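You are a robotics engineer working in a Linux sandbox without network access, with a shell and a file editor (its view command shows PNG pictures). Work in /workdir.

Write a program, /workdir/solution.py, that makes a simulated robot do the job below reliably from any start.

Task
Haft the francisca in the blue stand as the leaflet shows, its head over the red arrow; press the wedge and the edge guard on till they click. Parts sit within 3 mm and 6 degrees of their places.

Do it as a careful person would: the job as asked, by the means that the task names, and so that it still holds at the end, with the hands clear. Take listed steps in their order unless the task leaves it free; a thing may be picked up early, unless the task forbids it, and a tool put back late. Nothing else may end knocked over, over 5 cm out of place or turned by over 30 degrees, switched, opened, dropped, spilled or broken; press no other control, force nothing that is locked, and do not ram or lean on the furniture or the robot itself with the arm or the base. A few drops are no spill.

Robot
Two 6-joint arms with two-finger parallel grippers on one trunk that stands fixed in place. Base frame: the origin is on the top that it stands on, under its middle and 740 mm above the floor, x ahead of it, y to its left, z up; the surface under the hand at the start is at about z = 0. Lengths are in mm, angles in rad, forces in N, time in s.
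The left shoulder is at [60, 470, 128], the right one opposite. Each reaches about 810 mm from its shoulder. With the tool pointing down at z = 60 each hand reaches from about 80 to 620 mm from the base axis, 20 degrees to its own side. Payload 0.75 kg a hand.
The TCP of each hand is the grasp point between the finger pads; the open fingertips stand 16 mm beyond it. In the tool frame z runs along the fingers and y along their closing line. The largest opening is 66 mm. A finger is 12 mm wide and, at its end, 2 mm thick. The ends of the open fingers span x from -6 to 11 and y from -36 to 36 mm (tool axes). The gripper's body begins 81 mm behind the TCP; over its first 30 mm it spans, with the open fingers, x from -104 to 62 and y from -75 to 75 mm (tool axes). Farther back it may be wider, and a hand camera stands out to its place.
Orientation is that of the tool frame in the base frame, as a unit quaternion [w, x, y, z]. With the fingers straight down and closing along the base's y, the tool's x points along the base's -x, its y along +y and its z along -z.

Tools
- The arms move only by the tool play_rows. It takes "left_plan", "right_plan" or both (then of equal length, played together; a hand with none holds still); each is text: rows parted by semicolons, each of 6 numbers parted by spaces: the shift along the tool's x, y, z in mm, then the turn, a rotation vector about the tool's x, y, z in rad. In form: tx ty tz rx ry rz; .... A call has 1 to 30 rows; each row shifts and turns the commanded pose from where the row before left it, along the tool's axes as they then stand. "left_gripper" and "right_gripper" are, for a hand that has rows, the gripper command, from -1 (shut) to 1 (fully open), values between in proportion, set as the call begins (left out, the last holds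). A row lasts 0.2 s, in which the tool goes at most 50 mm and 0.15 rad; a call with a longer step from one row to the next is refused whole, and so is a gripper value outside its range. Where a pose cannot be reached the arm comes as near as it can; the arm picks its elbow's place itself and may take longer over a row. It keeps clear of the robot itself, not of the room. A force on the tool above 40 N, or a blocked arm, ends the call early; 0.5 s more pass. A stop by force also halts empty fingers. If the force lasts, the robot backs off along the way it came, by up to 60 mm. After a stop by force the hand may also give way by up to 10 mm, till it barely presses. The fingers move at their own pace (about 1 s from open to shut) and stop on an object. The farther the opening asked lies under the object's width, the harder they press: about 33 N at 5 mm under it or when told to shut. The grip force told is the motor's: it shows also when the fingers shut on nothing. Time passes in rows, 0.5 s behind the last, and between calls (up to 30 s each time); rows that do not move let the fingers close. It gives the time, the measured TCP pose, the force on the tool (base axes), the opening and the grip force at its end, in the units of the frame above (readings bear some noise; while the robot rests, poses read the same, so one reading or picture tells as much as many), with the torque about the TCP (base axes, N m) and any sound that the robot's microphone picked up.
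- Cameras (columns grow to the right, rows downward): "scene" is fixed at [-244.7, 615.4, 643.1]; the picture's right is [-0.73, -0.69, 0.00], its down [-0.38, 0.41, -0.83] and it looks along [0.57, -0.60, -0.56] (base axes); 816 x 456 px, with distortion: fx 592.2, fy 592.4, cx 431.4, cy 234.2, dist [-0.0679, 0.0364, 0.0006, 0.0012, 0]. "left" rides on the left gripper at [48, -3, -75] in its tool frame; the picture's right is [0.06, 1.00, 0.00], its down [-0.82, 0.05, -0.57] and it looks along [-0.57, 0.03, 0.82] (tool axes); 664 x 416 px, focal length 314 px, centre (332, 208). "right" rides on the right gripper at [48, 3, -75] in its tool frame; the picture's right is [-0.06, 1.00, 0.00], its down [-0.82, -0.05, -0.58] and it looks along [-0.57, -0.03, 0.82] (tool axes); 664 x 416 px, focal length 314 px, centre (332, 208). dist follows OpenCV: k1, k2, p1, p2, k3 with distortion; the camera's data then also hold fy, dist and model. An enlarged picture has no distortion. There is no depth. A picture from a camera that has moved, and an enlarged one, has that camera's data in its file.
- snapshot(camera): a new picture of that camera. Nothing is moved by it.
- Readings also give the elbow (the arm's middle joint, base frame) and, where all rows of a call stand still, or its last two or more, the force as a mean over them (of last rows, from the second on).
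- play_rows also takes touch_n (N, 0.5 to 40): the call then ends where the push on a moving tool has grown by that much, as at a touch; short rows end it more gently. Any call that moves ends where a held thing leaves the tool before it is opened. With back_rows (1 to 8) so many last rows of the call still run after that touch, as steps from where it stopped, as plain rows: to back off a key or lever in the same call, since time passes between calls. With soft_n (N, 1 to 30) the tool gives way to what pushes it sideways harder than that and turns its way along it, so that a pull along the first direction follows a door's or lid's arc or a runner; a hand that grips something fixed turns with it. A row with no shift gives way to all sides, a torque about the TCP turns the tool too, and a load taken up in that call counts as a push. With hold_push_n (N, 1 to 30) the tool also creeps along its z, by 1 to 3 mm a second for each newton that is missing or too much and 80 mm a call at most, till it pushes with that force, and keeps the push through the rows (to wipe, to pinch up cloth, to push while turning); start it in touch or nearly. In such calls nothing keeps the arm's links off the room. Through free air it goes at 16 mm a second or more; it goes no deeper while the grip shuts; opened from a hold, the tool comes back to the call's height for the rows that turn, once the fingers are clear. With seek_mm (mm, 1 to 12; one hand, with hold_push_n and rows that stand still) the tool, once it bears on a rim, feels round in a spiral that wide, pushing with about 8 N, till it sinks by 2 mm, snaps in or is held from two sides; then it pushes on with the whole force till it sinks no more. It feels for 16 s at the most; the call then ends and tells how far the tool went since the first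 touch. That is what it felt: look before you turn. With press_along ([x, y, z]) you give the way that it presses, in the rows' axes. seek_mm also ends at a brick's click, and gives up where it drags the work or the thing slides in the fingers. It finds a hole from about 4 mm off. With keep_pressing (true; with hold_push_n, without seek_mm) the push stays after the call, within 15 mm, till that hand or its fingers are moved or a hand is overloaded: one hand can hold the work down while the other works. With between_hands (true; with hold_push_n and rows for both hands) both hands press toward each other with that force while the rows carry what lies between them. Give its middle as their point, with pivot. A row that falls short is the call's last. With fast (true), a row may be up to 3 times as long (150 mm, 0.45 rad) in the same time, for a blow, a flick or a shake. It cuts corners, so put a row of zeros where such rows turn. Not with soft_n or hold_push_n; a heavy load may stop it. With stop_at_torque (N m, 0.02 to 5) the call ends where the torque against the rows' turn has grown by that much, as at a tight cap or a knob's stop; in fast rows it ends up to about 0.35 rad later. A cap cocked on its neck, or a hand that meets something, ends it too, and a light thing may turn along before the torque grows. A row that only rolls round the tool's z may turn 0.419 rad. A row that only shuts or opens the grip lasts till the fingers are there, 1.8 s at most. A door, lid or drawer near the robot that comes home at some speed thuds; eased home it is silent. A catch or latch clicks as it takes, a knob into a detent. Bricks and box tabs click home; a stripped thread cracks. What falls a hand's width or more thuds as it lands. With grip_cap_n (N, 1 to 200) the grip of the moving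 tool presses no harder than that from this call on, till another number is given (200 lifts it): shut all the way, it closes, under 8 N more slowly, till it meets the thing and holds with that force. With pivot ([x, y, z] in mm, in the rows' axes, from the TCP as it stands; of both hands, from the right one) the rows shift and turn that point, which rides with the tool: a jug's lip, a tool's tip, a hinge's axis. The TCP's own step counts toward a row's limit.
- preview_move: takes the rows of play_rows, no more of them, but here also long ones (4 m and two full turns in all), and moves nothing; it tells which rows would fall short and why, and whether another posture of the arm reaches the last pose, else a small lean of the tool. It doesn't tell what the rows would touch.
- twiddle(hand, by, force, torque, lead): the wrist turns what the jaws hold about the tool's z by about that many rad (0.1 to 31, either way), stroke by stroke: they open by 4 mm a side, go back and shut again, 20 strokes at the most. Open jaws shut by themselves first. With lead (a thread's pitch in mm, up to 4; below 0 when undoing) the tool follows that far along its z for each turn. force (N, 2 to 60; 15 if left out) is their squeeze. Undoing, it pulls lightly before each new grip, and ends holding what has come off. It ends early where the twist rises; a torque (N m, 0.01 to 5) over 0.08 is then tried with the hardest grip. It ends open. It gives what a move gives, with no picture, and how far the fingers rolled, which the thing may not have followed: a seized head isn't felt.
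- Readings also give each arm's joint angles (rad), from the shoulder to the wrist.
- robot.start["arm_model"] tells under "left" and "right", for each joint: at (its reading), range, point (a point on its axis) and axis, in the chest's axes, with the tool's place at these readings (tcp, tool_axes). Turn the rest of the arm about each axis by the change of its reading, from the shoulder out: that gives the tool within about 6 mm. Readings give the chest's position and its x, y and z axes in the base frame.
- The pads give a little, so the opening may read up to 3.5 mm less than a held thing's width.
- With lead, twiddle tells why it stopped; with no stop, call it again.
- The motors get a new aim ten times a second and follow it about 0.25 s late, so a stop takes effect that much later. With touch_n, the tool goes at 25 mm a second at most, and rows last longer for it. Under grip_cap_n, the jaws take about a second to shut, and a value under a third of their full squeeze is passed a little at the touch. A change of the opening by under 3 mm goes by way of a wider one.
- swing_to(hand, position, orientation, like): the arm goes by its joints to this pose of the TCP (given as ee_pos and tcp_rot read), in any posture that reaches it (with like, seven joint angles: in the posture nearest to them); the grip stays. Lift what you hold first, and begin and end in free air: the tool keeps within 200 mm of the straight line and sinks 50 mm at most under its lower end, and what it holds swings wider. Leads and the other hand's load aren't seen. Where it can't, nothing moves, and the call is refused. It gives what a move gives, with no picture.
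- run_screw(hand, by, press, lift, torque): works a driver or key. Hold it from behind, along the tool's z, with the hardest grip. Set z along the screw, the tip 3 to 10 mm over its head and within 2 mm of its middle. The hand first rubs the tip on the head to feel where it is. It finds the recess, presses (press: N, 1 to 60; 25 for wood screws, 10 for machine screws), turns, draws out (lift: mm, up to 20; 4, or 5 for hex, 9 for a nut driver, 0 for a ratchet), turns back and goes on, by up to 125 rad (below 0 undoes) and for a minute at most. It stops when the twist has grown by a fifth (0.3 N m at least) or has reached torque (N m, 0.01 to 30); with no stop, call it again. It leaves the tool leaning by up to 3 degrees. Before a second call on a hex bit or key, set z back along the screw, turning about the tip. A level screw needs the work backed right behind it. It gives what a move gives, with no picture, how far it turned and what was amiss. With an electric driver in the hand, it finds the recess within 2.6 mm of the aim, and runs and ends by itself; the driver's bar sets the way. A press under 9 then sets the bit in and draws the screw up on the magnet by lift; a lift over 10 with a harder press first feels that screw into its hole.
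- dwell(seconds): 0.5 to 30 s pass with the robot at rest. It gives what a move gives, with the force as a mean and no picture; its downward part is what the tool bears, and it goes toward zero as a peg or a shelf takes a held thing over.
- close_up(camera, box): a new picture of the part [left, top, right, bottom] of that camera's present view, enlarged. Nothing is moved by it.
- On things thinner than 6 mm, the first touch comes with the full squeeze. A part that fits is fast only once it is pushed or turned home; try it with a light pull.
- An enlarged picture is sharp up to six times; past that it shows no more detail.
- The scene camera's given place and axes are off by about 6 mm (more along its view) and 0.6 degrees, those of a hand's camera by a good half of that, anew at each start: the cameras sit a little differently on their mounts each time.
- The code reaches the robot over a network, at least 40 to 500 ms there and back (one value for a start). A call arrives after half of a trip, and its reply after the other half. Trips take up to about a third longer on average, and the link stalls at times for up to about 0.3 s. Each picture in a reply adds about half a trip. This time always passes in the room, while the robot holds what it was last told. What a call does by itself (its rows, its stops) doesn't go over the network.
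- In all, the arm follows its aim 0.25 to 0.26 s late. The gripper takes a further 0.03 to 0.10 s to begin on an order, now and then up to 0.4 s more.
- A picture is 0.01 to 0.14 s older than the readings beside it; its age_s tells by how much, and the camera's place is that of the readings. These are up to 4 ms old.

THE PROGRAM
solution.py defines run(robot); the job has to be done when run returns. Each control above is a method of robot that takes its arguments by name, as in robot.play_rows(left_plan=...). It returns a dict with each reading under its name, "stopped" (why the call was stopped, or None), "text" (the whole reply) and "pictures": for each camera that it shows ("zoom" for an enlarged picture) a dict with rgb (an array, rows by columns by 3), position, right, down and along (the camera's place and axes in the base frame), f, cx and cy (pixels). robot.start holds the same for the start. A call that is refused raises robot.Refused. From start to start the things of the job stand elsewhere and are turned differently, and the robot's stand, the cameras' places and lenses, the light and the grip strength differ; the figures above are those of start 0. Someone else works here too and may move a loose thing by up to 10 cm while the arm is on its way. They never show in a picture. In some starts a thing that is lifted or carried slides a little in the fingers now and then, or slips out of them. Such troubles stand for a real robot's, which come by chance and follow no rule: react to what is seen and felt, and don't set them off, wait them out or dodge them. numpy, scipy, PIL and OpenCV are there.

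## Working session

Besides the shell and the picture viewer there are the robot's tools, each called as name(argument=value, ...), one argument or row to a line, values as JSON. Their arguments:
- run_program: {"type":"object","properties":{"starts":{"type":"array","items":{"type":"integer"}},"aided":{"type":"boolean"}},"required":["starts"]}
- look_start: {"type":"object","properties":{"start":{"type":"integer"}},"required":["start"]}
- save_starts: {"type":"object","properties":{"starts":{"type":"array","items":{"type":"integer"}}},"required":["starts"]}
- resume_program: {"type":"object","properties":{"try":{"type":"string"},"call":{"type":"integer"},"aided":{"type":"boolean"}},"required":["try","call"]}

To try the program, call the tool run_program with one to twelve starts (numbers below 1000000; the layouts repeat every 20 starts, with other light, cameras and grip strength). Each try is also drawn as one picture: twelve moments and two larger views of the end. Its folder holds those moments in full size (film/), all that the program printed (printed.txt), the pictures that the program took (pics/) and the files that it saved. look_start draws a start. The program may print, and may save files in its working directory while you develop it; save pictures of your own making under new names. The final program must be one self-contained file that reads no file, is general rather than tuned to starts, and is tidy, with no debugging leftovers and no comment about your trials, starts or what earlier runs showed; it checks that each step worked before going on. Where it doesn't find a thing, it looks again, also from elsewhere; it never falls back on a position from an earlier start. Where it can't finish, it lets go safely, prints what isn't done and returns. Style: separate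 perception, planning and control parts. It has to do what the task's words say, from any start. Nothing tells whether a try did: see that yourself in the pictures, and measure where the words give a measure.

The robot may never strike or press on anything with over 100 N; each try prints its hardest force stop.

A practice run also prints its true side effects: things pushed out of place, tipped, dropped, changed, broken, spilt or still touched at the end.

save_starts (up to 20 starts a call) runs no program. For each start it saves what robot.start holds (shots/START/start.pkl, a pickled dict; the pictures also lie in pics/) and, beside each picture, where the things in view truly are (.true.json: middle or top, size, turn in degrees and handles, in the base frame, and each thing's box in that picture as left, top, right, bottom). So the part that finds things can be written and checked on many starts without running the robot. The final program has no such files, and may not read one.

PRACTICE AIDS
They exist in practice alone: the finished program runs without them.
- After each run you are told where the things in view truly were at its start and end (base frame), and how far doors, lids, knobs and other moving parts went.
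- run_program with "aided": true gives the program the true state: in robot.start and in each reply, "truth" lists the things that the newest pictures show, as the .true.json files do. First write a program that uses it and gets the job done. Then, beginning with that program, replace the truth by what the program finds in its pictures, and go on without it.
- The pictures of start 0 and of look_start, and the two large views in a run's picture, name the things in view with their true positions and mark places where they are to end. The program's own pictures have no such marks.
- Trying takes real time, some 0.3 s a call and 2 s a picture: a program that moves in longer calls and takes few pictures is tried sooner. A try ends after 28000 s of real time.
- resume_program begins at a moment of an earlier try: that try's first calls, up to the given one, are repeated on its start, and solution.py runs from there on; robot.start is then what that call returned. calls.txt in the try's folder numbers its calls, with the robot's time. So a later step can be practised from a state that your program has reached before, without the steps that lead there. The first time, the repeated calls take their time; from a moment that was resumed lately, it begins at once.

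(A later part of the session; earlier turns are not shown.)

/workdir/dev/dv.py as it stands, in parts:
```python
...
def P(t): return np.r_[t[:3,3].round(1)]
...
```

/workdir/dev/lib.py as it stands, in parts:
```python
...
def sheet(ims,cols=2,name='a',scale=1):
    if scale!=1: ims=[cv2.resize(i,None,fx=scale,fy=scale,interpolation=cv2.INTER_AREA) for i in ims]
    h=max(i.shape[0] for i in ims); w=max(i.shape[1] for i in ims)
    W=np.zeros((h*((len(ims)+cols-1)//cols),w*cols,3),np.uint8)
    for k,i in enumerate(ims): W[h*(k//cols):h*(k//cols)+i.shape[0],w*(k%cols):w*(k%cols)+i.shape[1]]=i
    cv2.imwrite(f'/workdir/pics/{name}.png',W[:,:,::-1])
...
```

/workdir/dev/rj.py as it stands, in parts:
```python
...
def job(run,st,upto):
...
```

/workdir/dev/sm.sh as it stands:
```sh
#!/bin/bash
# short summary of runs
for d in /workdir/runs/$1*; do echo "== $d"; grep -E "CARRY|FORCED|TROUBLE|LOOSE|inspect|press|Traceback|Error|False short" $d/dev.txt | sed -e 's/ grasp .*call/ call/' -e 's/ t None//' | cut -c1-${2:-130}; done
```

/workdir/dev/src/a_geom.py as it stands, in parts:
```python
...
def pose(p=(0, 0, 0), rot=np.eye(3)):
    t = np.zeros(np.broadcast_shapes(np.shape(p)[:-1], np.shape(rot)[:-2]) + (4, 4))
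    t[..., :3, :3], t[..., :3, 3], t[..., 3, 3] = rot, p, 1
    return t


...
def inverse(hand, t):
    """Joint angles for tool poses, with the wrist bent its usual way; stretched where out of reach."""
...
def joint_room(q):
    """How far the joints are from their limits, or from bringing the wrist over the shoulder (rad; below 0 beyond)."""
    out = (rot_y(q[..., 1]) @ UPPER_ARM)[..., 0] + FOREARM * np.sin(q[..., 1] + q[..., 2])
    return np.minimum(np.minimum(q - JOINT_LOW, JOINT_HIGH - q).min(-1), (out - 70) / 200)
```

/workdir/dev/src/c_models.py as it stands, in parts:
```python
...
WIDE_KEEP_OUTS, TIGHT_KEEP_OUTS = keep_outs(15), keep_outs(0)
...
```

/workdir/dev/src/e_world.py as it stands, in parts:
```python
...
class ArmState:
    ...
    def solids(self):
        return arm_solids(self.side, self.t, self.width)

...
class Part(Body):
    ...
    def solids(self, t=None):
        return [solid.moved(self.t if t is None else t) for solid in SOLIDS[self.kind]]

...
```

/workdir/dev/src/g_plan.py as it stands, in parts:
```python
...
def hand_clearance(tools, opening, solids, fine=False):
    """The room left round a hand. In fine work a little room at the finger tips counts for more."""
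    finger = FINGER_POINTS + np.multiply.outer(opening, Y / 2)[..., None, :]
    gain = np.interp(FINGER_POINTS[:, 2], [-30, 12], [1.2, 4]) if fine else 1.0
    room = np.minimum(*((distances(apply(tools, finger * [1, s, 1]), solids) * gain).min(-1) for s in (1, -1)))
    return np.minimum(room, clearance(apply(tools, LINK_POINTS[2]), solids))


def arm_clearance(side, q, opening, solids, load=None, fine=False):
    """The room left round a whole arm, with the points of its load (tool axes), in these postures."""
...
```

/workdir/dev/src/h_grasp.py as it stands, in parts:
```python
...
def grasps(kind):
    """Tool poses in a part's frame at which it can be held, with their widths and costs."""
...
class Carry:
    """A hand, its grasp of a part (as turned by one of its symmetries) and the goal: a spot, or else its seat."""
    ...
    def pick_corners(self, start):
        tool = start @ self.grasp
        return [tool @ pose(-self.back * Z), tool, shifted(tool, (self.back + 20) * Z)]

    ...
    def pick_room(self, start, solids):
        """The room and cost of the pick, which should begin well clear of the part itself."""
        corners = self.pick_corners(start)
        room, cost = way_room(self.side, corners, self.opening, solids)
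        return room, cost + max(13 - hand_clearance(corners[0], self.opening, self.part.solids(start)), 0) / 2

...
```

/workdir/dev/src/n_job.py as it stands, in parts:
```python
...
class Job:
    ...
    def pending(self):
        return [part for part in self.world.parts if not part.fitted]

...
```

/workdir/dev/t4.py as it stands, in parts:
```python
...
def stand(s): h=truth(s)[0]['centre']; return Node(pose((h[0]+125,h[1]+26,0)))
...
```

run_program(
  starts=[209,227,228,230,232,236,234,235],
  aided=true,
)

```text
start 209: the program ran to its end; ended at 1083 s after 421 calls; force stops 2, the hardest at 47 N; side effects: none; picture: runs/049_start209/film.png
truly, at the start (base frame, mm): short hickory haft middle [145.0, 4.0, 25.0], turned 0.0 degrees; brass grip ring middle [368.0, 162.0, 7.0], turned 30.0 degrees; leather grip middle [37.0, 220.0, 45.0], turned -42.0 degrees; brass grip ring middle [263.0, -36.0, 15.0], turned 12.0 degrees; copper collar middle [205.0, 140.0, 14.0], turned 179.0 degrees; blunt francisca head middle [300.0, -274.0, 73.0], turned 91.0 degrees; walnut wedge middle [215.0, -225.0, 32.0], turned -90.0 degrees; red leather edge guard middle [156.0, -341.0, 21.0], turned -127.0 degrees; leaflet middle [514.0, 290.0, 133.0], turned -90.0 degrees
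truly, at the end (base frame, mm): short hickory haft middle [265.0, 30.0, 112.0], turned 90.0 degrees; brass grip ring middle [406.0, 171.0, 16.0], turned -180.0 degrees; leather grip middle [265.0, 30.0, 83.0], turned -92.0 degrees; brass grip ring middle [265.0, 30.0, 31.0], turned -92.0 degrees; copper collar middle [41.0, 139.0, 14.0], turned 180.0 degrees; blunt francisca head middle [300.0, -274.0, 73.0], turned 79.0 degrees; walnut wedge middle [215.0, -225.0, 32.0], turned -90.0 degrees; red leather edge guard middle [156.0, -341.0, 21.0], turned -127.0 degrees; leaflet middle [514.0, 290.0, 133.0], turned -90.0 degrees
Trouble: the right arm was stopped: stopped in row 3 (right hand): the force on the tool passed its limit at 42 N (the readings are from after the stop); the commanded pose is now the measured one
Trouble: the right arm was stopped: stopped in row 2 (right hand): the force on the tool passed its limit at 47 N (the readings are from after the stop); the commanded pose is now the measured one
Trouble: the haft is not between the fingers as it should be
Trouble: the haft does not lie in the fingers as it should
Trouble: the ring has slipped out of the fingers
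Trouble: the left arm was stopped: stopped in row 8 (left hand): the held thing left the tool; the commanded pose is now the measured one
Trouble: no hand can take the ring from where it lies
Trouble: no hand can take the ring from where it lies
Trouble: no hand can take the ring from where it lies
Trouble: no hand can take the ring from where it lies
Trouble: no hand can take the ring from where it lies
Not done: ring, collar, head, wedge, guard
calls 421 real 844 cpu 281

start 227: the program ran to its end; ended at 758 s after 301 calls; force stops 0; side effects: none; picture: runs/049_start227/film.png
truly, at the start (base frame, mm): short hickory haft middle [95.0, -46.0, 25.0], turned 0.0 degrees; brass grip ring middle [88.0, 324.0, 7.0], turned -33.0 degrees; leather grip middle [63.0, 252.0, 45.0], turned -164.0 degrees; brass grip ring middle [213.0, 202.0, 17.0], turned 115.0 degrees; copper collar middle [238.0, -89.0, 22.0], turned 146.0 degrees; blunt francisca head middle [250.0, -324.0, 73.0], turned 91.0 degrees; walnut wedge middle [164.0, -275.0, 32.0], turned -90.0 degrees; red leather edge guard middle [204.0, -207.0, 14.0], turned 6.0 degrees; leaflet middle [410.0, 190.0, 133.0], turned -97.0 degrees
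truly, at the end (base frame, mm): short hickory haft middle [215.0, -20.0, 112.0], turned 91.0 degrees; brass grip ring middle [281.0, 101.0, 7.0], turned 180.0 degrees; leather grip middle [215.0, -20.0, 83.0], turned -85.0 degrees; brass grip ring middle [215.0, -20.0, 31.0], turned 94.0 degrees; copper collar middle [341.0, -156.0, 14.0], turned -3.0 degrees; blunt francisca head middle [250.0, -324.0, 73.0], turned 91.0 degrees; walnut wedge middle [164.0, -275.0, 32.0], turned -90.0 degrees; red leather edge guard middle [204.0, -207.0, 14.0], turned 6.0 degrees; leaflet middle [410.0, 190.0, 133.0], turned -97.0 degrees
Trouble: the right arm was stopped: stopped in row 24 (right hand): the held thing left the tool; the commanded pose is now the measured one
Trouble: the ring is not to be seen in its place
Trouble: the right arm was stopped: stopped in row 10 (right hand): the held thing left the tool; the commanded pose is now the measured one
Trouble: no hand can take the ring from where it lies
Trouble: no hand can take the ring from where it lies
Trouble: no hand can take the ring from where it lies
Trouble: no hand can take the ring from where it lies
Trouble: no hand can take the ring from where it lies
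Not done: ring, collar, head, wedge, guard
calls 301 real 730 cpu 262

start 228: the program ran to its end; ended at 619 s after 369 calls; force stops 0; side effects: none; picture: runs/049_start228/film.png
truly, at the start (base frame, mm): short hickory haft middle [95.0, -46.0, 25.0], turned 0.0 degrees; brass grip ring middle [323.0, 224.0, 7.0], turned 153.0 degrees; leather grip middle [318.0, 12.0, 45.0], turned -129.0 degrees; brass grip ring middle [87.0, 236.0, 7.0], turned -142.0 degrees; copper collar middle [155.0, 358.0, 14.0], turned -13.0 degrees; blunt francisca head middle [250.0, -324.0, 73.0], turned 91.0 degrees; walnut wedge middle [164.0, -275.0, 32.0], turned -90.0 degrees; red leather edge guard middle [338.0, -93.0, 14.0], turned 105.0 degrees; leaflet middle [464.0, 240.0, 133.0], turned -90.0 degrees
truly, at the end (base frame, mm): short hickory haft middle [215.0, -22.0, 112.0], turned -90.0 degrees; brass grip ring middle [215.0, -23.0, 135.0], turned 90.0 degrees; leather grip middle [215.0, -21.0, 83.0], turned -89.0 degrees; brass grip ring middle [215.0, -21.0, 31.0], turned 90.0 degrees; copper collar middle [215.0, -24.0, 205.0], turned 89.0 degrees; blunt francisca head middle [216.0, -74.0, 257.0], turned 94.0 degrees; walnut wedge middle [215.0, -25.0, 265.0], turned 91.0 degrees; red leather edge guard middle [216.0, -141.0, 254.0], turned 101.0 degrees; leaflet middle [464.0, 240.0, 133.0], turned -90.0 degrees
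The francisca is hafted.
calls 369 real 561 cpu 101

start 230: the program ran to its end; ended at 696 s after 359 calls; force stops 0; side effects: none; picture: runs/049_start230/film.png
truly, at the start (base frame, mm): short hickory haft middle [95.0, -46.0, 25.0], turned 0.0 degrees; brass grip ring middle [167.0, 85.0, 7.0], turned -40.0 degrees; leather grip middle [187.0, 313.0, 55.0], turned -174.0 degrees; brass grip ring middle [229.0, 177.0, 17.0], turned -141.0 degrees; copper collar middle [228.0, 55.0, 18.0], turned -80.0 degrees; blunt francisca head middle [250.0, -324.0, 73.0], turned 91.0 degrees; walnut wedge middle [164.0, -275.0, 32.0], turned -90.0 degrees; red leather edge guard middle [196.0, -126.0, 22.0], turned -127.0 degrees; leaflet middle [407.0, 303.0, 133.0], turned -80.0 degrees
truly, at the end (base frame, mm): short hickory haft middle [215.0, -22.0, 112.0], turned -90.0 degrees; brass grip ring middle [215.0, -23.0, 135.0], turned -90.0 degrees; leather grip middle [215.0, -22.0, 83.0], turned 91.0 degrees; brass grip ring middle [215.0, -21.0, 31.0], turned 89.0 degrees; copper collar middle [216.0, -24.0, 205.0], turned -88.0 degrees; blunt francisca head middle [215.0, -74.0, 257.0], turned 89.0 degrees; walnut wedge middle [215.0, -25.0, 265.0], turned 91.0 degrees; red leather edge guard middle [214.0, -141.0, 254.0], turned -89.0 degrees; leaflet middle [407.0, 303.0, 133.0], turned -80.0 degrees
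The francisca is hafted.
calls 359 real 582 cpu 110

start 232: the program ran to its end; ended at 804 s after 426 calls; force stops 0; side effects: none; picture: runs/049_start232/film.png
truly, at the start (base frame, mm): short hickory haft middle [145.0, 4.0, 25.0], turned 0.0 degrees; brass grip ring middle [334.0, 117.0, 7.0], turned -2.0 degrees; leather grip middle [381.0, 242.0, 37.0], turned 81.0 degrees; brass grip ring middle [55.0, 97.0, 7.0], turned -20.0 degrees; copper collar middle [158.0, 209.0, 14.0], turned 59.0 degrees; blunt francisca head middle [300.0, -274.0, 73.0], turned 91.0 degrees; walnut wedge middle [214.0, -225.0, 32.0], turned -90.0 degrees; red leather edge guard middle [377.0, -67.0, 14.0], turned -100.0 degrees; leaflet middle [496.0, 347.0, 133.0], turned -89.0 degrees
truly, at the end (base frame, mm): short hickory haft middle [265.0, 28.0, 112.0], turned 90.0 degrees; brass grip ring middle [265.0, 27.0, 135.0], turned -90.0 degrees; leather grip middle [265.0, 28.0, 83.0], turned -89.0 degrees; brass grip ring middle [265.0, 29.0, 31.0], turned -92.0 degrees; copper collar middle [265.0, 26.0, 205.0], turned -90.0 degrees; blunt francisca head middle [265.0, -24.0, 257.0], turned 88.0 degrees; walnut wedge middle [265.0, 25.0, 265.0], turned -91.0 degrees; red leather edge guard middle [265.0, -91.0, 254.0], turned -85.0 degrees; leaflet middle [496.0, 347.0, 133.0], turned -89.0 degrees
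Trouble: the left arm was stopped: stopped in row 10 (left hand): the held thing left the tool; the commanded pose is now the measured one
The francisca is hafted.
calls 426 real 643 cpu 116

start 236: the program ran to its end; ended at 1029 s after 454 calls; force stops 0; side effects: none; picture: runs/049_start236/film.png
truly, at the start (base frame, mm): short hickory haft middle [95.0, -46.0, 25.0], turned 0.0 degrees; brass grip ring middle [318.0, -5.0, 7.0], turned 105.0 degrees; leather grip middle [196.0, 389.0, 15.0], turned 174.0 degrees; brass grip ring middle [172.0, 64.0, 7.0], turned 58.0 degrees; copper collar middle [136.0, -117.0, 12.0], turned -88.0 degrees; blunt francisca head middle [250.0, -324.0, 73.0], turned 91.0 degrees; walnut wedge middle [164.0, -275.0, 32.0], turned -90.0 degrees; red leather edge guard middle [397.0, -88.0, 14.0], turned -66.0 degrees; leaflet middle [430.0, 292.0, 133.0], turned -81.0 degrees
truly, at the end (base frame, mm): short hickory haft middle [215.0, -22.0, 112.0], turned -90.0 degrees; brass grip ring middle [215.0, -20.0, 31.0], turned 90.0 degrees; leather grip middle [215.0, -22.0, 83.0], turned -90.0 degrees; brass grip ring middle [215.0, -23.0, 135.0], turned 92.0 degrees; copper collar middle [215.0, -24.0, 205.0], turned -90.0 degrees; blunt francisca head middle [215.0, -74.0, 257.0], turned 90.0 degrees; walnut wedge middle [215.0, -25.0, 265.0], turned 90.0 degrees; red leather edge guard middle [215.0, -141.0, 254.0], turned -97.0 degrees; leaflet middle [430.0, 292.0, 133.0], turned -81.0 degrees
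Trouble: the grip does not lie in the fingers as it should
The francisca is hafted.
calls 454 real 765 cpu 151

start 234: the program ran to its end; ended at 1135 s after 527 calls; force stops 0; side effects: none; picture: runs/049_start234/film.png
truly, at the start (base frame, mm): short hickory haft middle [245.0, -46.0, 25.0], turned 0.0 degrees; brass grip ring middle [191.0, 198.0, 7.0], turned -63.0 degrees; leather grip middle [474.0, 0.0, 45.0], turned -58.0 degrees; brass grip ring middle [358.0, 381.0, 7.0], turned -45.0 degrees; copper collar middle [494.0, -95.0, 14.0], turned 24.0 degrees; blunt francisca head middle [400.0, -324.0, 73.0], turned 91.0 degrees; walnut wedge middle [314.0, -275.0, 32.0], turned -90.0 degrees; red leather edge guard middle [374.0, -192.0, 14.0], turned 174.0 degrees; leaflet middle [597.0, 252.0, 133.0], turned -88.0 degrees
truly, at the end (base frame, mm): short hickory haft middle [365.0, -22.0, 112.0], turned -90.0 degrees; brass grip ring middle [365.0, -23.0, 135.0], turned -91.0 degrees; leather grip middle [365.0, -22.0, 83.0], turned -92.0 degrees; brass grip ring middle [365.0, -21.0, 31.0], turned 89.0 degrees; copper collar middle [366.0, -24.0, 205.0], turned -92.0 degrees; blunt francisca head middle [365.0, -74.0, 257.0], turned 89.0 degrees; walnut wedge middle [366.0, -25.0, 265.0], turned -91.0 degrees; red leather edge guard middle [364.0, -141.0, 254.0], turned 82.0 degrees; leaflet middle [597.0, 252.0, 133.0], turned -88.0 degrees
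Trouble: the haft does not lie in the fingers as it should
Trouble: the haft was put down aslant
Trouble: the haft does not lie in the fingers as it should
Trouble: the haft was put down aslant
Trouble: the ring is not where it was thought to be
The francisca is hafted.
calls 527 real 824 cpu 177

start 235: the program ran to its end; ended at 754 s after 393 calls; force stops 0; side effects: none; picture: runs/049_start235/film.png
truly, at the start (base frame, mm): short hickory haft middle [145.0, 54.0, 25.0], turned 0.0 degrees; brass grip ring middle [12.0, 293.0, 7.0], turned 109.0 degrees; leather grip middle [307.0, 72.0, 53.0], turned 50.0 degrees; brass grip ring middle [316.0, 174.0, 7.0], turned 97.0 degrees; copper collar middle [204.0, 95.0, 19.0], turned -142.0 degrees; blunt francisca head middle [300.0, -224.0, 73.0], turned 91.0 degrees; walnut wedge middle [215.0, -175.0, 32.0], turned -90.0 degrees; red leather edge guard middle [420.0, -78.0, 14.0], turned -65.0 degrees; leaflet middle [481.0, 216.0, 133.0], turned -86.0 degrees
truly, at the end (base frame, mm): short hickory haft middle [265.0, 78.0, 112.0], turned 90.0 degrees; brass grip ring middle [265.0, 77.0, 135.0], turned -91.0 degrees; leather grip middle [265.0, 78.0, 83.0], turned 89.0 degrees; brass grip ring middle [265.0, 79.0, 31.0], turned 90.0 degrees; copper collar middle [265.0, 76.0, 205.0], turned 91.0 degrees; blunt francisca head middle [265.0, 26.0, 257.0], turned 92.0 degrees; walnut wedge middle [265.0, 75.0, 265.0], turned -91.0 degrees; red leather edge guard middle [265.0, -41.0, 254.0], turned -83.0 degrees; leaflet middle [481.0, 216.0, 133.0], turned -86.0 degrees
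The francisca is hafted.
calls 393 real 619 cpu 112
```

```bash
cd /workdir/dev; ./sm.sh 049_start209 140; ./sm.sh 049_start227 140; ./sm.sh 049_start234 140 | head -22; ./sm.sh 049_start236 140 | head -22
```

```text
== /workdir/runs/049_start209
CARRY guard right cost 10.7 spot [ 520.  -440.    49.2] w 28 open 50 back 28 call 50
  !! TROUBLE the right arm was stopped: stopped in row 3 (right hand): the force on the tool passed its limit at 42 N (the readings are from
CARRY guard right cost 12.7 spot [ 440.  -440.    49.2] w 28 open 39 back 50 call 62 t 138.7
CARRY guard right cost 8.7 spot [ 440.  -440.    49.2] w 28 open 39 back 28 call 66
CARRY guard right cost 11.5 spot [ 460.  -180.    49.2] w 28 open 39 back 50 call 69
CARRY guard right cost 9.1 spot [ 460.  -180.    49.2] w 28 open 39 back 50 call 73
CARRY guard right cost 8.6 spot [ 440.  -440.    49.2] w 28 open 39 back 28 call 77
  !! TROUBLE the right arm was stopped: stopped in row 2 (right hand): the force on the tool passed its limit at 47 N (the readings are from
CARRY haft left cost 1.1 spot None w 30 open 52 back 50 call 92
  !! TROUBLE the haft is not between the fingers as it should be call 103
CARRY haft right cost 0.9 spot None w 30 open 52 back 50 call 117
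CARRY haft right cost 2.6 spot None w 30 open 52 back 28 call 120
  !! TROUBLE the haft does not lie in the fingers as it should call 139
  press 4 short -9.4 off 1.0 turn 0.2 [-0.2  1.6  6.8] []
CARRY haft right cost 5.3 spot None w 30 open 52 back 50 call 158
  press 2 short -0.4 off 1.0 turn 0.4 [ 0.5 -1.3  5.3] []
  inspect True short 0.3 off 1.0 turn 0.2 twists [-0.]
CARRY ring right cost 2.3 spot None w 37 open 59 back 50 call 197
  press 3 short -1.6 off 0.7 turn 0.9 [-4.1 -4.3 11.3] []
  inspect True short -0.4 off 0.4 turn 2.1 twists [0.1 1.4]
CARRY grip right cost 1.7 spot None w 30 open 52 back 50 call 243
  press 3 short -1.7 off 1.5 turn 0.9 [-1.7 -5.8 10.4] []
  inspect True short -0.1 off 0.5 turn 0.9 twists [ 0.4  1.3 -0.8]
CARRY ring left cost 3.7 spot None w 37 open 59 back 50 call 306
  !! TROUBLE the ring has slipped out of the fingers call 321
  !! TROUBLE the ring has slipped out of the fingers call 323
CARRY ring left cost 2.5 spot None w 32 open 54 back 50 call 334
  !! TROUBLE the left arm was stopped: stopped in row 8 (left hand): the held thing left the tool; the commanded pose is now the measured on
  !! TROUBLE the ring has slipped out of the fingers call 352
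CARRY collar left cost 0.5 spot [ 40. 140.  14.] w 33 open 55 back 50 call 364
  press 2 short 0.7 off 1.2 turn 0.4 [-1.9  2.2 17.5] []
  !! TROUBLE no hand can take the ring from where it lies call 387
  !! TROUBLE no hand can take the ring from where it lies call 396
  !! TROUBLE no hand can take the ring from where it lies call 404
  !! TROUBLE no hand can take the ring from where it lies call 412
  !! TROUBLE no hand can take the ring from where it lies call 420
== /workdir/runs/049_start227
CARRY ring left cost 5.2 spot [ 40. 160.   7.] w 30 open 41 back 50 call 42
CARRY ring left cost 4.4 spot [ 340. -160.    7.] w 29 open 51 back 50 call 47
  press 1 short 3.3 off 1.6 turn 0.6 [ 0.4 -1.2  4.5] []
CARRY haft right cost 5.0 spot None w 30 open 41 back 50 call 71
  press 1 short 3.1 off 2.1 turn 0.7 [-1.8  0.1  5.5] []
  inspect True short -0.2 off 0.1 turn 1.4 twists [-1.4]
CARRY ring right cost 3.0 spot None w 30 open 52 back 50 call 103
  !! TROUBLE the right arm was stopped: stopped in row 24 (right hand): the held thing left the tool; the commanded pose is now the measured
  !! TROUBLE the ring has slipped out of the fingers call 121
  inspect False short -0.0 off 0.0 turn 0.0 twists [-1.3  0. ]
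  !! TROUBLE the ring is not to be seen in its place call 125
CARRY ring right cost 4.0 spot None w 37 open 59 back 50 call 132
  !! TROUBLE the right arm was stopped: stopped in row 10 (right hand): the held thing left the tool; the commanded pose is now the measured
  !! TROUBLE the ring has slipped out of the fingers call 147
CARRY ring left cost 4.5 spot None w 30 open 52 back 50 call 160
  press 2 short 2.2 off 2.0 turn 2.9 [-0.5  2.8  7.2] ['thud']
  inspect True short -0.2 off 0.4 turn 2.9 twists [-0.6  2.2]
CARRY grip left cost 1.7 spot None w 30 open 52 back 50 call 207
CARRY grip left cost 1.2 spot None w 30 open 52 back 50 call 211
  press 2 short 1.2 off 2.4 turn 0.9 [0.5 0.3 5.2] ['thud']
  inspect True short 0.2 off 0.6 turn 2.5 twists [-0.3  2.3  2.4]
CARRY collar right cost 0.2 spot [ 340. -160.   14.] w 25 open 47 back 50 call 255
  press 2 short -0.0 off 2.1 turn 0.7 [-2.1 -0.8 10.6] ['thud']
  !! TROUBLE no hand can take the ring from where it lies call 279
  !! TROUBLE no hand can take the ring from where it lies call 285
  !! TROUBLE no hand can take the ring from where it lies call 290
  !! TROUBLE no hand can take the ring from where it lies call 295
  !! TROUBLE no hand can take the ring from where it lies call 300
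== /workdir/runs/049_start234
CARRY haft left cost 0.8 spot None w 30 open 52 back 50 call 45
  LOOSE short 56.9 off 3.7 turn 1.3 -> False short 56.4 off 5.3 turn 1.5
  advance 48.0 False short 56.4 off 5.3 turn 1.5 [  2.8 -13.3  -4. ]
  LOOSE short 56.5 off 4.6 turn 1.2 -> False short 57.0 off 4.6 turn 1.3
  advance 48.0 False short 57.0 off 4.6 turn 1.3 [  3.4 -15.2  -2.9]
  !! TROUBLE the haft does not lie in the fingers as it should call 130
  press 2 short 1.2 off 3.6 turn 0.8 [-0.8  1.8  5.8] []
  !! TROUBLE the haft was put down aslant call 142
CARRY haft left cost 3.4 spot None w 30 open 52 back 50 call 147
  !! TROUBLE the haft does not lie in the fingers as it should call 177
  press 2 short 1.5 off 2.0 turn 0.9 [-2.   7.8  6. ] []
  !! TROUBLE the haft was put down aslant call 188
CARRY haft right cost 0.3 spot None w 30 open 52 back 50 call 199
  press 2 short 0.1 off 2.0 turn 0.7 [0.4 0.8 5.6] []
  inspect True short 0.4 off 0.1 turn 0.5 twists [-0.5]
CARRY ring left cost 3.8 spot None w 37 open 59 back 50 call 233
  !! TROUBLE the ring is not where it was thought to be call 242
CARRY ring left cost 3.9 spot None w 30 open 52 back 50 call 248
  press 2 short 0.8 off 1.9 turn 2.3 [-2.5  3.6  9.2] []
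  inspect True short -0.2 off 0.8 turn 3.3 twists [-0.5 -2.7]
CARRY grip left cost 0.9 spot None w 30 open 52 back 50 call 292
== /workdir/runs/049_start236
  !! TROUBLE the right arm finds no clear way call 33
CARRY grip left cost 3.3 spot [ 40. 220.  45.] w 37 open 59 back 50 call 39
CARRY haft right cost 2.3 spot None w 30 open 41 back 50 call 46
  press 2 short -0.5 off 0.7 turn 0.3 [-1.2 -2.2  6.5] []
  inspect True short -0.1 off 0.4 turn 1.0 twists [0.9]
CARRY ring left cost 5.3 spot None w 29 open 51 back 50 call 77
CARRY guard right cost 0.0 spot [ 400.  -200.    13.4] w 15 open 37 back 50 call 82
  press 2 short 2.0 off 0.9 turn 0.1 [-2.1 -3.7 12.1] []
CARRY ring right cost 3.7 spot None w 30 open 52 back 50 call 104
  press 2 short 0.0 off 0.6 turn 2.3 [-2.1 -5.2  8.7] []
  inspect True short -0.3 off 0.3 turn 2.7 twists [ 0.8 -1.7]
CARRY grip left cost 5.0 spot None w 37 open 59 back 28 call 144
  !! TROUBLE the grip does not lie in the fingers as it should call 188
  press 2 short 0.6 off 0.9 turn 0.4 [ 2.3  0.4 13.9] []
CARRY grip left cost 2.6 spot None w 36 open 58 back 50 call 201
  press 2 short 0.2 off 1.2 turn 0.5 [-0.9  0.8  7.6] []
  inspect True short 1.8 off 0.2 turn 0.7 twists [ 0.5 -1.7  0.5]
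CARRY ring left cost 3.5 spot None w 29 open 51 back 50 call 255
  press 2 short 0.6 off 1.0 turn 0.9 [ 0.2 -0.1  8.1] []
  inspect True short -0.2 off 0.7 turn 1.2 twists [ 1.1 -1.7  0.5  1.1]
CARRY collar right cost 2.2 spot None w 33 open 55 back 50 call 299
```

```bash
cd /workdir/dev; sed -n '1,/CARRY ring/p' /workdir/runs/049_start209/dev.txt | cut -c1-190 | grep -v "blind" | head -110
```

```text
cwd /workdir/runs/049_start209 layout 9 drops []
STATE 1 call 3
  travel left [424. 407. 349.] err 1.2 call 9
  travel right [ 426. -407.  350.] err 1.8 call 10
  travel left [206.  86. 258.] err 3.8 call 13
  locate left True [  8.5   8.9 -11.    1.4   2.3  -1.5]
  travel left [ 97.  66. 217.] err 0.4 call 18
  locate left True [ 6.   2.8 -0.1 -0.3  0.3 -0.1]
  travel left [274. 215. 188.] err 1.6 call 23
  locate left True [ 2.7  0.4  2.3  0.3 -0.2  0.2]
  travel left [230. 217. 263.] err 2.1 call 28
  locate left True [-2.2 -0.7 -1.5  0.1 -0.  -0.1]
  travel left [426. 408. 350.] err 2.5 call 32
  travel right [221.   0. 168.] err 1.5 call 33
  locate right True [ 1.2  0.  -1.6 -1.5  0.4 -1.2]
  travel right [ 98.  -2. 214.] err 0.5 call 36
  locate right True [-0.1  0.6  0.7  0.2 -0.1 -0.1]
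  travel right [ 272. -152.  184.] err 1.1 call 38
  locate right True [ 1.2  0.9  0.3  0.2 -0.1 -0.1]
  travel right [ 229. -155.  260.] err 1.1 call 41
  locate right True [-0.5 -0.5 -1.  -0.   0.1 -0. ]
  identify 7 [218. 140.  21.] 4 True
  identify 7 [ 48. 212.  46.] 2 False
  identify 6 [369. 165.   6.] 4 True
  identify 7 [280. 162.  16.] 4 False
  identify 6 [271. -27.  21.] 4 True
  identify 7 [ 43. 198.  26.] 2 False
  identify 8 [ 172. -266.   46.] 2 False
  identify 8 [ 172. -283.   36.] 2 False
  travel right [ 424. -407.  351.] err 1.5 call 43
  travel left [ 47. 233. 202.] err 2.3 call 44
  locate left True [-1.5  3.2  1.2  0.3 -0.1  0.1]
  identify 7 [ 37. 212.  16.] 3 True
  travel left [424. 405. 349.] err 1.3 call 47
  travel right [ 242. -312.  174.] err 1.2 call 48
  locate right True [ 1.9  0.1 -1.5 -0.1 -0.1 -0. ]
  identify 8 [ 156. -339.   21.] 2 True
 found 
    ring [261.8 -31.9  15. ] E[-1.2  4.1  0. ] y0 t0/0 
    grip [ 38.  222.6  45. ] E[1.  2.6 0. ] y-0 t0/0 
    ring [366.6 161.5   7. ] E[-1.4 -0.5  0. ] y-1 t0/0 
    collar [205.7 141.   14. ] E[0.7 1.  0. ] y-0 t0/0 
    guard [ 155.4 -339.7   19.5] E[-0.7  1.3 -1.5] y6 t68/11 stand [265.4  31.4   0. ] call 50
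CARRY guard right cost 10.7 spot [ 520.  -440.    49.2] w 28 open 50 back 28 grasp [13.5  9.9  0. ] call 50 t None
  travel right [ 166. -346.   52.] err 0.6 call 52
   fit 1 guard [0.59] E[-0.2  0.8 -0.5] y-0 t75/11 L 0.86 arm 1.6/0.2
   fit 2 guard [0.52] E[-2.5  0.4 -4.6] y-3 t70/11 L 0.76 arm 0.4/0.0
  !! TROUBLE the right arm was stopped: stopped in row 3 (right hand): the force on the tool passed its limit at 42 N (the readings are from after the stop); the commanded pose is now the me
STATE 2 call 62
CARRY guard right cost 12.7 spot [ 440.  -440.    49.2] w 28 open 39 back 50 grasp [-6.5  9.9  0. ] call 62 t 138.7
  travel right [ 175. -342.   70.] err 4.3 call 65
   fit 3 guard [0.57] E[ 0.7  3.9 -2.6] y-1 t69/11 L 0.83 arm 0.4/0.2
STATE 3 call 66
CARRY guard right cost 8.7 spot [ 440.  -440.    49.2] w 28 open 39 back 28 grasp [12.6  8.7  0. ] call 66 t None
  travel right [ 164. -345.   47.] err 1.5 call 68
   fit 4 guard [0.52] E[1.9 1.8 1.6] y4 t67/11 L 0.76 arm 0.5/0.1
STATE 4 call 69
CARRY guard right cost 11.5 spot [ 460.  -180.    49.2] w 28 open 39 back 50 grasp [ -5.1 -11.1   0. ] call 69 t None
  travel right [ 172. -363.   79.] err 2.2 call 72
   fit 5 guard [0.75] E[-0.1  3.6  0.3] y0 t65/11 L 1.02 arm 2.1/0.5
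STATE 5 call 73
CARRY guard right cost 9.1 spot [ 460.  -180.    49.2] w 28 open 39 back 50 grasp [-5.1 11.1  0. ] call 73 t None
  travel right [ 183. -344.   77.] err 0.8 call 76
   fit 6 guard [0.69] E[ 1.   6.9 -4.3] y-0 t71/11 L 0.99 arm 0.5/0.1
STATE 6 call 77
CARRY guard right cost 8.6 spot [ 440.  -440.    49.2] w 28 open 39 back 28 grasp [12.6  8.7  0. ] call 77 t None
  travel right [ 166. -340.   46.] err 1.7 call 79
   fit 7 guard [0.48] E[ 0.6  6.  -6.6] y-0 t87/11 L 0.74 arm 0.2/0.1
  locate right False [0. 0. 0. 0. 0. 0.]
   fit 8 guard [0.67] E[ 0.5  7.5 -9.1] y-0 t85/11 L 0.94 arm 0.3/0.1
   fit 9 guard [0.21] E[-2.2  8.1 -7.4] y-3 t74/11 L 0.31 arm 0.4/0.1
  locate right False [ 0.  0.  0. -0. -0.  0.]
   fit 10 guard [0.45] E[  3.5   6.4 -15.6] y0 t86/11 L 0.68 arm 0.4/0.1
  !! TROUBLE the right arm was stopped: stopped in row 2 (right hand): the force on the tool passed its limit at 47 N (the readings are from after the stop); the commanded pose is now the me
STATE 7 call 88
  travel right [ 425. -407.  350.] err 1.5 call 90
CARRY haft left cost 1.1 spot None w 30 open 52 back 50 grasp [ -1.3  -5.  154.7] call 92 t None
  travel left [147.  -6.  80.] err 3.3 call 94
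   fit 11 haft [0.82] E[0.3 3.6 0.7] y-0 t90/90 L 1.13 arm 3.8/0.2
   fit 12 haft [0.84] E[0.2 3.4 0.1] y-0 t90/90 L 1.15 arm 0.7/0.2
  !! TROUBLE the haft is not between the fingers as it should be call 103
STATE 8 call 105
  travel left [423. 406. 348.] err 1.9 call 106
  travel left [237.  11. 160.] err 0.5 call 109
  locate left True [-0.1  1.3 -0.2  0.   0.5 -0. ]
  travel left [235.   8. 157.] err 2.0 call 111
  locate left True [0.  0.1 0.1 0.  0.  0. ]
  travel left [ 40. 209. 220.] err 0.9 call 113
  locate left True [ 0.5 -0.1 -0.9 -0.1 -0.   0.3]
  travel left [426. 405. 351.] err 1.9 call 115
  travel right [ 40.   2. 305.] err 4.9 call 116
  locate right True [-0.7 -0.9 -0.  -0.   0.   0. ]
 found 
    ring [261.8 -31.9  15. ] E[-1.2  4.1  0. ] y0 t0/0 
    grip [ 38.  222.6  45. ] E[1.  2.6 0. ] y-0 t0/0 
    ring [366.6 161.5   7. ] E[-1.4 -0.5  0. ] y-1 t0/0 
    collar [205.7 141.   14. ] E[0.7 1.  0. ] y-0 t0/0 
    guard [ 159.5 -334.7    5.4] E[  3.5   6.4 -15.6] y0 t86/11 stand [265.4  31.4   0. ] call 117
CARRY haft right cost 0.9 spot None w 30 open 52 back 50 grasp [  0.5   1.9 152.9] call 117 t None
  travel right [164. -18.  67.] err 0.9 call 119
   fit 13 haft [0.73] E[-1.3 -3.9 -7.9] y-1 t88/90 L 1.02 arm 1.7/0.2
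STATE 9 call 120
CARRY haft right cost 2.6 spot None w 30 open 52 back 28 grasp [  0.   -4.1 155.6] call 120 t None
  travel right [149. -11.  50.] err 2.6 call 122
   fit 14 haft [0.68] E[ 0.9 -1.9 -3.5] y-0 t90/90 L 0.98 arm 0.3/0.3
   fit 15 haft [0.7] E[ 1.  -2.1 -3.8] y-0 t89/90 L 1.00 arm 0.3/0.0
  take [-0.2  0.1  0.5 -0.1  0.1 -0.2] width 25.5
   hold 16 1.08 [-0.  -0.8  0.1 -1.6 -0.3 -0. ] 25.5 E[ 1.  -0.9 -7.6] y0 t88/90
  travel right [260.  30. 201.] err 1.5 call 133
  travel left [289. 124.  55.] err 3.4 call 134
```

```bash
cd /workdir/dev; cat > t106.py <<'E'
from rj import *
import re
for run in sys.argv[1:]:
    txt=open(glob.glob(f'/workdir/runs/{run}*')[0]+'/dev.txt').read()
    st=int(re.findall(r'STATE (\d+)',txt)[-1])
    j=job(run,st,0); w=j.world; p=j.pending()[0]; p.known=True; w.keep_outs=TIGHT_KEEP_OUTS
    print(run,p.kind,P(p.t),p.t[:3,:3].round(2).T,'moves',p.moves,len(p.failed_picks),'stand',P(w.stand.t),'leaflet',P(w.leaflet.t))
    tools,widths,costs=grasps(p.kind); S=w.solids([p]); T=p.t@tools
    for side in HANDS:
        ok=(T[:,2,2]<-0.1)&(joint_room(inverse(side,T))>0); room=hand_clearance(T[ok],widths[ok]+10,S,True)
        print(side,'reach',ok.sum(),'room>2',(room>2).sum(),'best',np.sort(room)[-5:])
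        idx=np.nonzero(ok)[0][np.argsort(-room)[:6]]
        for i in idx:
            c=Carry(p,None,side,pose(),tools[i],widths[i]); c.back=28.; c.opening=widths[i]+11
            q=inverse(side,np.array(c.pick_corners(p.t)))
            print('   z',T[i][:3,2].round(2),'x',T[i][:3,0].round(2),'pick',np.round(c.pick_room(p.t,S),1),arm_clearance(side,q,c.opening,S,fine=True).round(),joint_room(q).round(2),[(P(s.t).round(),round(r,1)) for s in S for r in [arm_clearance(side,q,c.opening,[s],fine=True).min()] if r<6][:3])
E
python t106.py 049_start209 049_start227; sed -n 100,184p src/c_models.py
```

```text
049_start209 ring [405.9 172.1  16.2] [[ 0.79 -0.    0.61]
 [-0.61  0.    0.79]
 [-0.   -1.   -0.  ]] moves 0 2 stand [265.4  31.4   0. ] leaflet [516.2 293.    0. ]
left reach 1410 room>2 0 best [-19.   -18.93 -18.93 -18.92 -18.92]
   z [ 0.38 -0.   -0.92] x [0. 1. 0.] pick [-20.1   inf] [ 30. -20.  30.] [0.49 0.42 0.55] [(array([ 300.,    0., -200.]), np.float64(-3.1)), (array([509., 293., 120.]), np.float64(-20.1))]
   z [ 0.38 -0.   -0.92] x [-0. -1. -0.] pick [-20.1   inf] [ 30. -20.  30.] [0.16 0.14 0.22] [(array([ 300.,    0., -200.]), np.float64(-3.1)), (array([509., 293., 120.]), np.float64(-20.1))]
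   z [ 0.38 -0.   -0.92] x [0. 1. 0.] pick [-20.1   inf] [ 30. -20.  30.] [0.49 0.43 0.56] [(array([ 300.,    0., -200.]), np.float64(-3.1)), (array([509., 293., 120.]), np.float64(-20.1))]
   z [ 0.38 -0.   -0.92] x [-0. -1. -0.] pick [-20.2   inf] [ 30. -20.  30.] [0.15 0.14 0.22] [(array([ 300.,    0., -200.]), np.float64(-3.1)), (array([509., 293., 120.]), np.float64(-20.2))]
   z [ 0.38 -0.   -0.92] x [0. 1. 0.] pick [-20.2   inf] [ 30. -20.  30.] [0.51 0.44 0.57] [(array([ 300.,    0., -200.]), np.float64(-3.1)), (array([509., 293., 120.]), np.float64(-20.2))]
   z [ 0.38 -0.   -0.92] x [-0. -1. -0.] pick [-20.2   inf] [ 30. -20.  30.] [0.14 0.13 0.21] [(array([ 300.,    0., -200.]), np.float64(-3.1)), (array([509., 293., 120.]), np.float64(-20.2))]
right reach 254 room>2 0 best [-21.17 -19.81 -19.8  -19.72 -19.71]
   z [ 0.22  0.82 -0.53] x [-0.31  0.57  0.76] pick [-20.9   inf] [ -0. -21.  15.] [0.02 0.04 0.1 ] [(array([ 300.,    0., -200.]), np.float64(-15.1)), (array([509., 293., 120.]), np.float64(-20.9))]
   z [ 0.22  0.82 -0.53] x [-0.31  0.57  0.76] pick [-20.9   inf] [ -0. -21.  15.] [0.01 0.04 0.1 ] [(array([ 300.,    0., -200.]), np.float64(-15.1)), (array([509., 293., 120.]), np.float64(-20.9))]
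   z [ 0.22  0.82 -0.53] x [-0.31  0.57  0.76] pick [-21.  inf] [ -0. -21.  16.] [0.01 0.03 0.08] [(array([ 300.,    0., -200.]), np.float64(-15.1)), (array([509., 293., 120.]), np.float64(-21.0))]
   z [ 0.22  0.82 -0.53] x [-0.31  0.57  0.76] pick [-21.  inf] [ -0. -21.  16.] [0.01 0.02 0.08] [(array([ 300.,    0., -200.]), np.float64(-15.1)), (array([509., 293., 120.]), np.float64(-21.0))]
   z [ 0.14  0.93 -0.35] x [ 0.35 -0.37 -0.86] pick [-21.7   inf] [ -7. -22.   2.] [0.19 0.12 0.14] [(array([ 300.,    0., -200.]), np.float64(-13.9)), (array([509., 293., 120.]), np.float64(-21.7)), (array([535., 293.,  30.]), np.float64(-3.2))]
   z [ 0.14  0.93 -0.35] x [ 0.35 -0.37 -0.86] pick [-21.7   inf] [ -7. -22.   2.] [0.19 0.12 0.14] [(array([ 300.,    0., -200.]), np.float64(-13.9)), (array([509., 293., 120.]), np.float64(-21.7)), (array([535., 293.,  30.]), np.float64(-1.9))]
049_start227 ring [281.8  98.8   7. ] [[ 1.   -0.01 -0.  ]
 [ 0.01  1.    0.  ]
 [ 0.   -0.    1.  ]] moves 1 1 stand [214.  -21.7   0. ] leaflet [408.4 186.3  -0.1]
left reach 1889 room>2 0 best [-2.05 -1.41 -0.62 -0.19 -0.04]
   z [ 0.5  -0.5  -0.71] x [ 0.5  -0.5   0.71] pick [-30.  inf] [ 23.  -1. -30.] [ 0.01  0.02 -0.03] [(array([ 300.,    0., -200.]), np.float64(-30.0)), (array([1148.,  -26.,  750.]), np.float64(-30.0)), (array([  358., -1096.,   750.]), np.float64(-30.0))]
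   z [ 0.5  -0.5  -0.71] x [-0.5   0.5  -0.71] pick [-30.  inf] [-30.  -1. -30.] [-0.    0.01 -0.03] [(array([ 300.,    0., -200.]), np.float64(-30.0)), (array([1148.,  -26.,  750.]), np.float64(-30.0)), (array([  358., -1096.,   750.]), np.float64(-30.0))]
   z [ 0.12 -0.12 -0.98] x [-0.69  0.7  -0.17] pick [-2. inf] [29. -2. 30.] [0.58 0.51 0.65] [(array([401., 187., 120.]), np.float64(-1.6)), (array([220., 218.,  -5.]), np.float64(-2.0))]
   z [ 0.26 -0.27 -0.93] x [-0.65  0.66 -0.37] pick [-2.5  inf] [30. -2. 30.] [0.29 0.22 0.37] [(array([401., 187., 120.]), np.float64(-2.5)), (array([220., 218.,  -5.]), np.float64(0.7))]
   z [ 0.56 -0.57 -0.6 ] x [-0.42  0.43 -0.8 ] pick [-2.1  inf] [18. -2. 30.] [0.17 0.1  0.08] [(array([401., 187., 120.]), np.float64(1.3)), (array([220., 218.,  -5.]), np.float64(-2.1))]
   z [ 0.5  -0.5  -0.71] x [-0.5   0.5  -0.71] pick [-30.  inf] [ 30.  -3. -30.] [ 0.    0.01 -0.03] [(array([ 300.,    0., -200.]), np.float64(-30.0)), (array([1148.,  -26.,  750.]), np.float64(-30.0)), (array([  358., -1096.,   750.]), np.float64(-30.0))]
right reach 774 room>2 0 best [-9.23 -8.73 -8.36 -8.06 -8.02]
   z [ 0.72  0.41 -0.56] x [-0.49 -0.28 -0.83] pick [-13.2   inf] [-12.  -9.  -6.] [0.47 0.4  0.48] [(array([ 300.,    0., -200.]), np.float64(5.7)), (array([401., 187., 120.]), np.float64(5.4)), (array([214., -49.,  -6.]), np.float64(1.0))]
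   z [ 0.7   0.39 -0.6 ] x [0.52 0.3  0.8 ] pick [-13.4   inf] [-12.  -9.  -7.] [0.47 0.41 0.48] [(array([ 300.,    0., -200.]), np.float64(-8.1)), (array([401., 187., 120.]), np.float64(5.4)), (array([214., -49.,  -6.]), np.float64(-3.0))]
   z [ 0.5   0.28 -0.82] x [-0.71 -0.4  -0.57] pick [-10.1   inf] [ -0. -10.  -4.] [0.46 0.39 0.45] [(array([401., 187., 120.]), np.float64(2.3)), (array([220., 218.,  -5.]), np.float64(-10.1)), (array([214., -21., 108.]), np.float64(-6.3))]
   z [ 0.41  0.4  -0.82] x [-0.58 -0.57 -0.57] pick [-11.4   inf] [-11. -10.  -6.] [0.36 0.34 0.44] [(array([401., 187., 120.]), np.float64(-10.1)), (array([220., 218.,  -5.]), np.float64(-4.7)), (array([214., -21., 108.]), np.float64(-11.4))]
   z [ 0.41  0.4  -0.82] x [0.58 0.57 0.57] pick [-13.3   inf] [-12. -11.  -7.] [0.35 0.32 0.43] [(array([401., 187., 120.]), np.float64(-10.6)), (array([220., 218.,  -5.]), np.float64(-4.1)), (array([214., -21., 108.]), np.float64(-12.0))]
   z [ 0.7   0.39 -0.6 ] x [-0.52 -0.3  -0.8 ] pick [-14.3   inf] [-14.  -9.  -4.] [0.47 0.41 0.48] [(array([401., 187., 120.]), np.float64(5.5)), (array([214., -49.,  -6.]), np.float64(3.0)), (array([220., 218.,  -5.]), np.float64(-9.3))]
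        flat = d[:, :2] + self.rounding
        side = np.hypot(*np.maximum(flat, 0).T) + np.minimum(flat.max(1), 0) - self.rounding
        return np.hypot(np.maximum(side, 0), np.maximum(d[:, 2], 0)) + np.minimum(np.maximum(side, d[:, 2]), 0)

    def surface(self, spacing):
        """Points spread over the solid's faces."""
        grid = np.array(list(itertools.product(*(np.linspace(-h, h, int(2 * h / spacing) + 2) for h in self.half))))
        grid = grid[np.isclose(np.abs(grid), self.half).any(1)]
        core = np.clip(grid[:, :2], self.rounding - self.half[:2], self.half[:2] - self.rounding)
        out = np.linalg.norm(grid[:, :2] - core, axis=1, keepdims=True)
        grid[:, :2] = core + (grid[:, :2] - core) * np.minimum(self.rounding / np.maximum(out, 1e-9), 1)
        return apply(self.t, grid)

    def shell(self):
        a, b, h = self.half
        if self.rounding:
            return turned_shell([(a, b, -h), (a, b, h)], BLACK, place=self.t, n=12)
        return box(-a, a, -b, b, -h, h, BLACK, self.t)


def rod(a, b, z0, z1, place=pose()):
    return Solid(-a, a, -b, b, z0, z1, min(a, b), place)


NECK = pose((37, 0, 24.3), rot_y(-15 * DEG))
SOLIDS = {
    "haft": [rod(18, 13.4, 0, 68), rod(15, 10.9, 68, 235.5), rod(12.5, 8.5, 235.5, 312)],
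    "ring": [rod(18.7, 14.7, -7, 7)],
    "grip": [rod(18.5, 14.6, -45, 45)],
    "collar": [rod(16.5, 12.4, -14, 14)],
    "head": [Solid(-23, 19.7, -13.7, 13.7, 0, 37.6, 12), Solid(-20, 21, -7, 7, -14.3, 14.3, place=NECK),
             Solid(55, 90, -5, 5, 11, 62), Solid(88, 121, -3, 3, -2, 80)],
    "wedge": [Solid(-10, 10, -3.2, 3.2, 0, 43)],
    "guard": [Solid(-49, 49, -7.4, 7.4, -13.7, 13.7)],
}
TUBES, CLICKING = ("ring", "grip", "collar"), ("wedge", "guard")
OVALS = ("haft", *TUBES)
HALF_TURNS = [pose(), pose(rot=rot_z(np.pi)), pose(rot=rot_x(np.pi)), pose(rot=rot_y(np.pi))]
SYMMETRIES = {"haft": HALF_TURNS[:2], "ring": HALF_TURNS, "grip": HALF_TURNS, "collar": HALF_TURNS,
              "head": HALF_TURNS[:1], "wedge": HALF_TURNS[:2], "guard": HALF_TURNS[:2]}
FIXTURE_SOLIDS = [
    Solid(-50, 50, -115, 60, -20, 8), rod(21.3, 25.8, 0, 15.8),
    *(rod(7, 7, 0, 12.8, pose((x, y, 0))) for x in (-37, 37) for y in (-102, 47)),
    Solid(-70, 80, 140, 340, -20, 10), rod(8, 11.5, 0, 24, pose((45, 290.5, 0))),
    Solid(-90, 80, -405, -215, -20, 10), Solid(-62, -38, -275, -235, 0, 23.6),
    rod(13.8, 18, 0, 34.3, pose((35, -255, 0))), rod(8.5, 12.5, 0, 70, pose((35, -255, 0))),
    Solid(-144, -96, -114.5, 92, -20, 4), Solid(-144, -96, -87.5, -72.5, 0, 20.5), Solid(-144, -96, 77.5, 92.5, 0, 20.5),
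]
PLACES = {"haft": pose((-120, 130, 25), rot_x(np.pi / 2) @ rot_z(0.21)),
          "head": pose((35, -255, 34.5), rot_z(-np.pi / 2)), "wedge": pose((-50, -255, 10), rot_z(-np.pi / 2))}

PANEL = pose((0, -96.4, 6.1), rot_x(-0.522))
LEAFLET = Mesh(box(-211, 211, 0, 1, 0, 293.5, PAPER, PANEL))
LEAFLET_SOLIDS = [Solid(-211, 211, 0, 40, -7, 294, place=PANEL), Solid(-211, 211, -60, 97, 0, 60),
                  Solid(-211, 211, 20, 97, 0, 200)]

TABLE = Solid(-900, 1500, -1500, 1500, -400, 0)
WALLS = [Solid(368, 1500, -1500, 1500, 0, 1500), Solid(-1200, 1500, -1500, -648, 0, 1500),
         Solid(-1200, 1500, 645, 1500, 0, 1500)]
POLE = pose((-3, 0, 103), rot_y(-19 * DEG))
TRUNK = [rod(50, 50, 0, 44), Solid(-36, 36, -36, 36, 44, 100, 15), rod(24, 24, 0, 700, POLE)]
ARM_BASES = [solid.moved(pose(SHOULDER[hand] * [1, 1, 0])) for hand in HANDS
             for solid in (rod(107, 107, 0, 6), rod(72, 72, 0, 80), Solid(-205, 0, -60, 60, 0, 58))]


def keep_outs(margin):
    """Where the robot refuses to go for fear of meeting itself."""
    return [rod(55 + margin / 2, 55 + margin / 2, 0, 50), Solid(-400, 70, -130, 130, 400, 1000, 60, POLE),
            *(rod(103 + margin, 103 + margin, 0, 95, pose(SHOULDER[hand] * [1, 1, 0])) for hand in HANDS)]


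WIDE_KEEP_OUTS, TIGHT_KEEP_OUTS = keep_outs(15), keep_outs(0)

UPPER_ARM_SOLIDS = [Solid(-32, 32, -50, 50, -45, 70), Solid(-18, 18, -19, 19, 70, 250), Solid(-22, 75, -38, 38, 250, 322)]
FOREARM_SOLIDS = [Solid(-22, 22, -38, 38, -20, 70), Solid(-20, 20, -24, 24, 70, 230), Solid(-30, 30, -36, 36, 230, 320)]
GRIPPER_SOLIDS = [Solid(-28, 30, -75, 75, -108, -81), Solid(-32, 32, -32, 32, -200, -108),
                  Solid(-104, -55, -26, 26, -147, -100, 8), Solid(-55, -30, -15, 15, -150, -115),
                  Solid(30, 64, -13, 13, -93, -69)]
FINGER_RAIL = Solid(-8, 25, -40, 40, -81, -71)
LINK_SOLIDS = (UPPER_ARM_SOLIDS, FOREARM_SOLIDS, GRIPPER_SOLIDS)
LINK_MESHES = [Mesh(*(solid.shell() for solid in solids)) for solids in LINK_SOLIDS]
TRUNK_MESH = Mesh(*(solid.shell() for solid in TRUNK + ARM_BASES))
TRUNK_FOOT = Mesh(turned_shell([(50, 50, 0), (50, 50, 43)], STEEL))
OPEN, SHUT = 66.0, 2.0
PAD = np.array([3.5, 0.0, 8.0])
```

```bash
cd /workdir/dev; ls /workdir/runs/049_start209/pics | tail -12; ls /workdir/runs/049_start227/pics | tail -8; python - <<'E'
from dv import *
ims=[]
for r in ('209','227'):
    f=sorted(glob.glob(f'/workdir/runs/049_start{r}/pics/*.png')) or sorted(glob.glob(f'/workdir/runs/049_start{r}/pics/*.jpg'))
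    ims+=[cv2.resize(cv2.imread(x)[:,:,::-1],(560,340)) for x in f[-3:]]
sheet(ims,3)
E
```

```text
458_zoom.json
458_zoom.png
460_scene.json
460_scene.png
462_left.json
462_left.png
463_zoom.json
463_zoom.png
465_left.json
465_left.png
466_zoom.json
466_zoom.png
332_zoom.json
332_zoom.png
335_scene.json
335_scene.png
337_left.json
337_left.png
338_zoom.json
338_zoom.png
```

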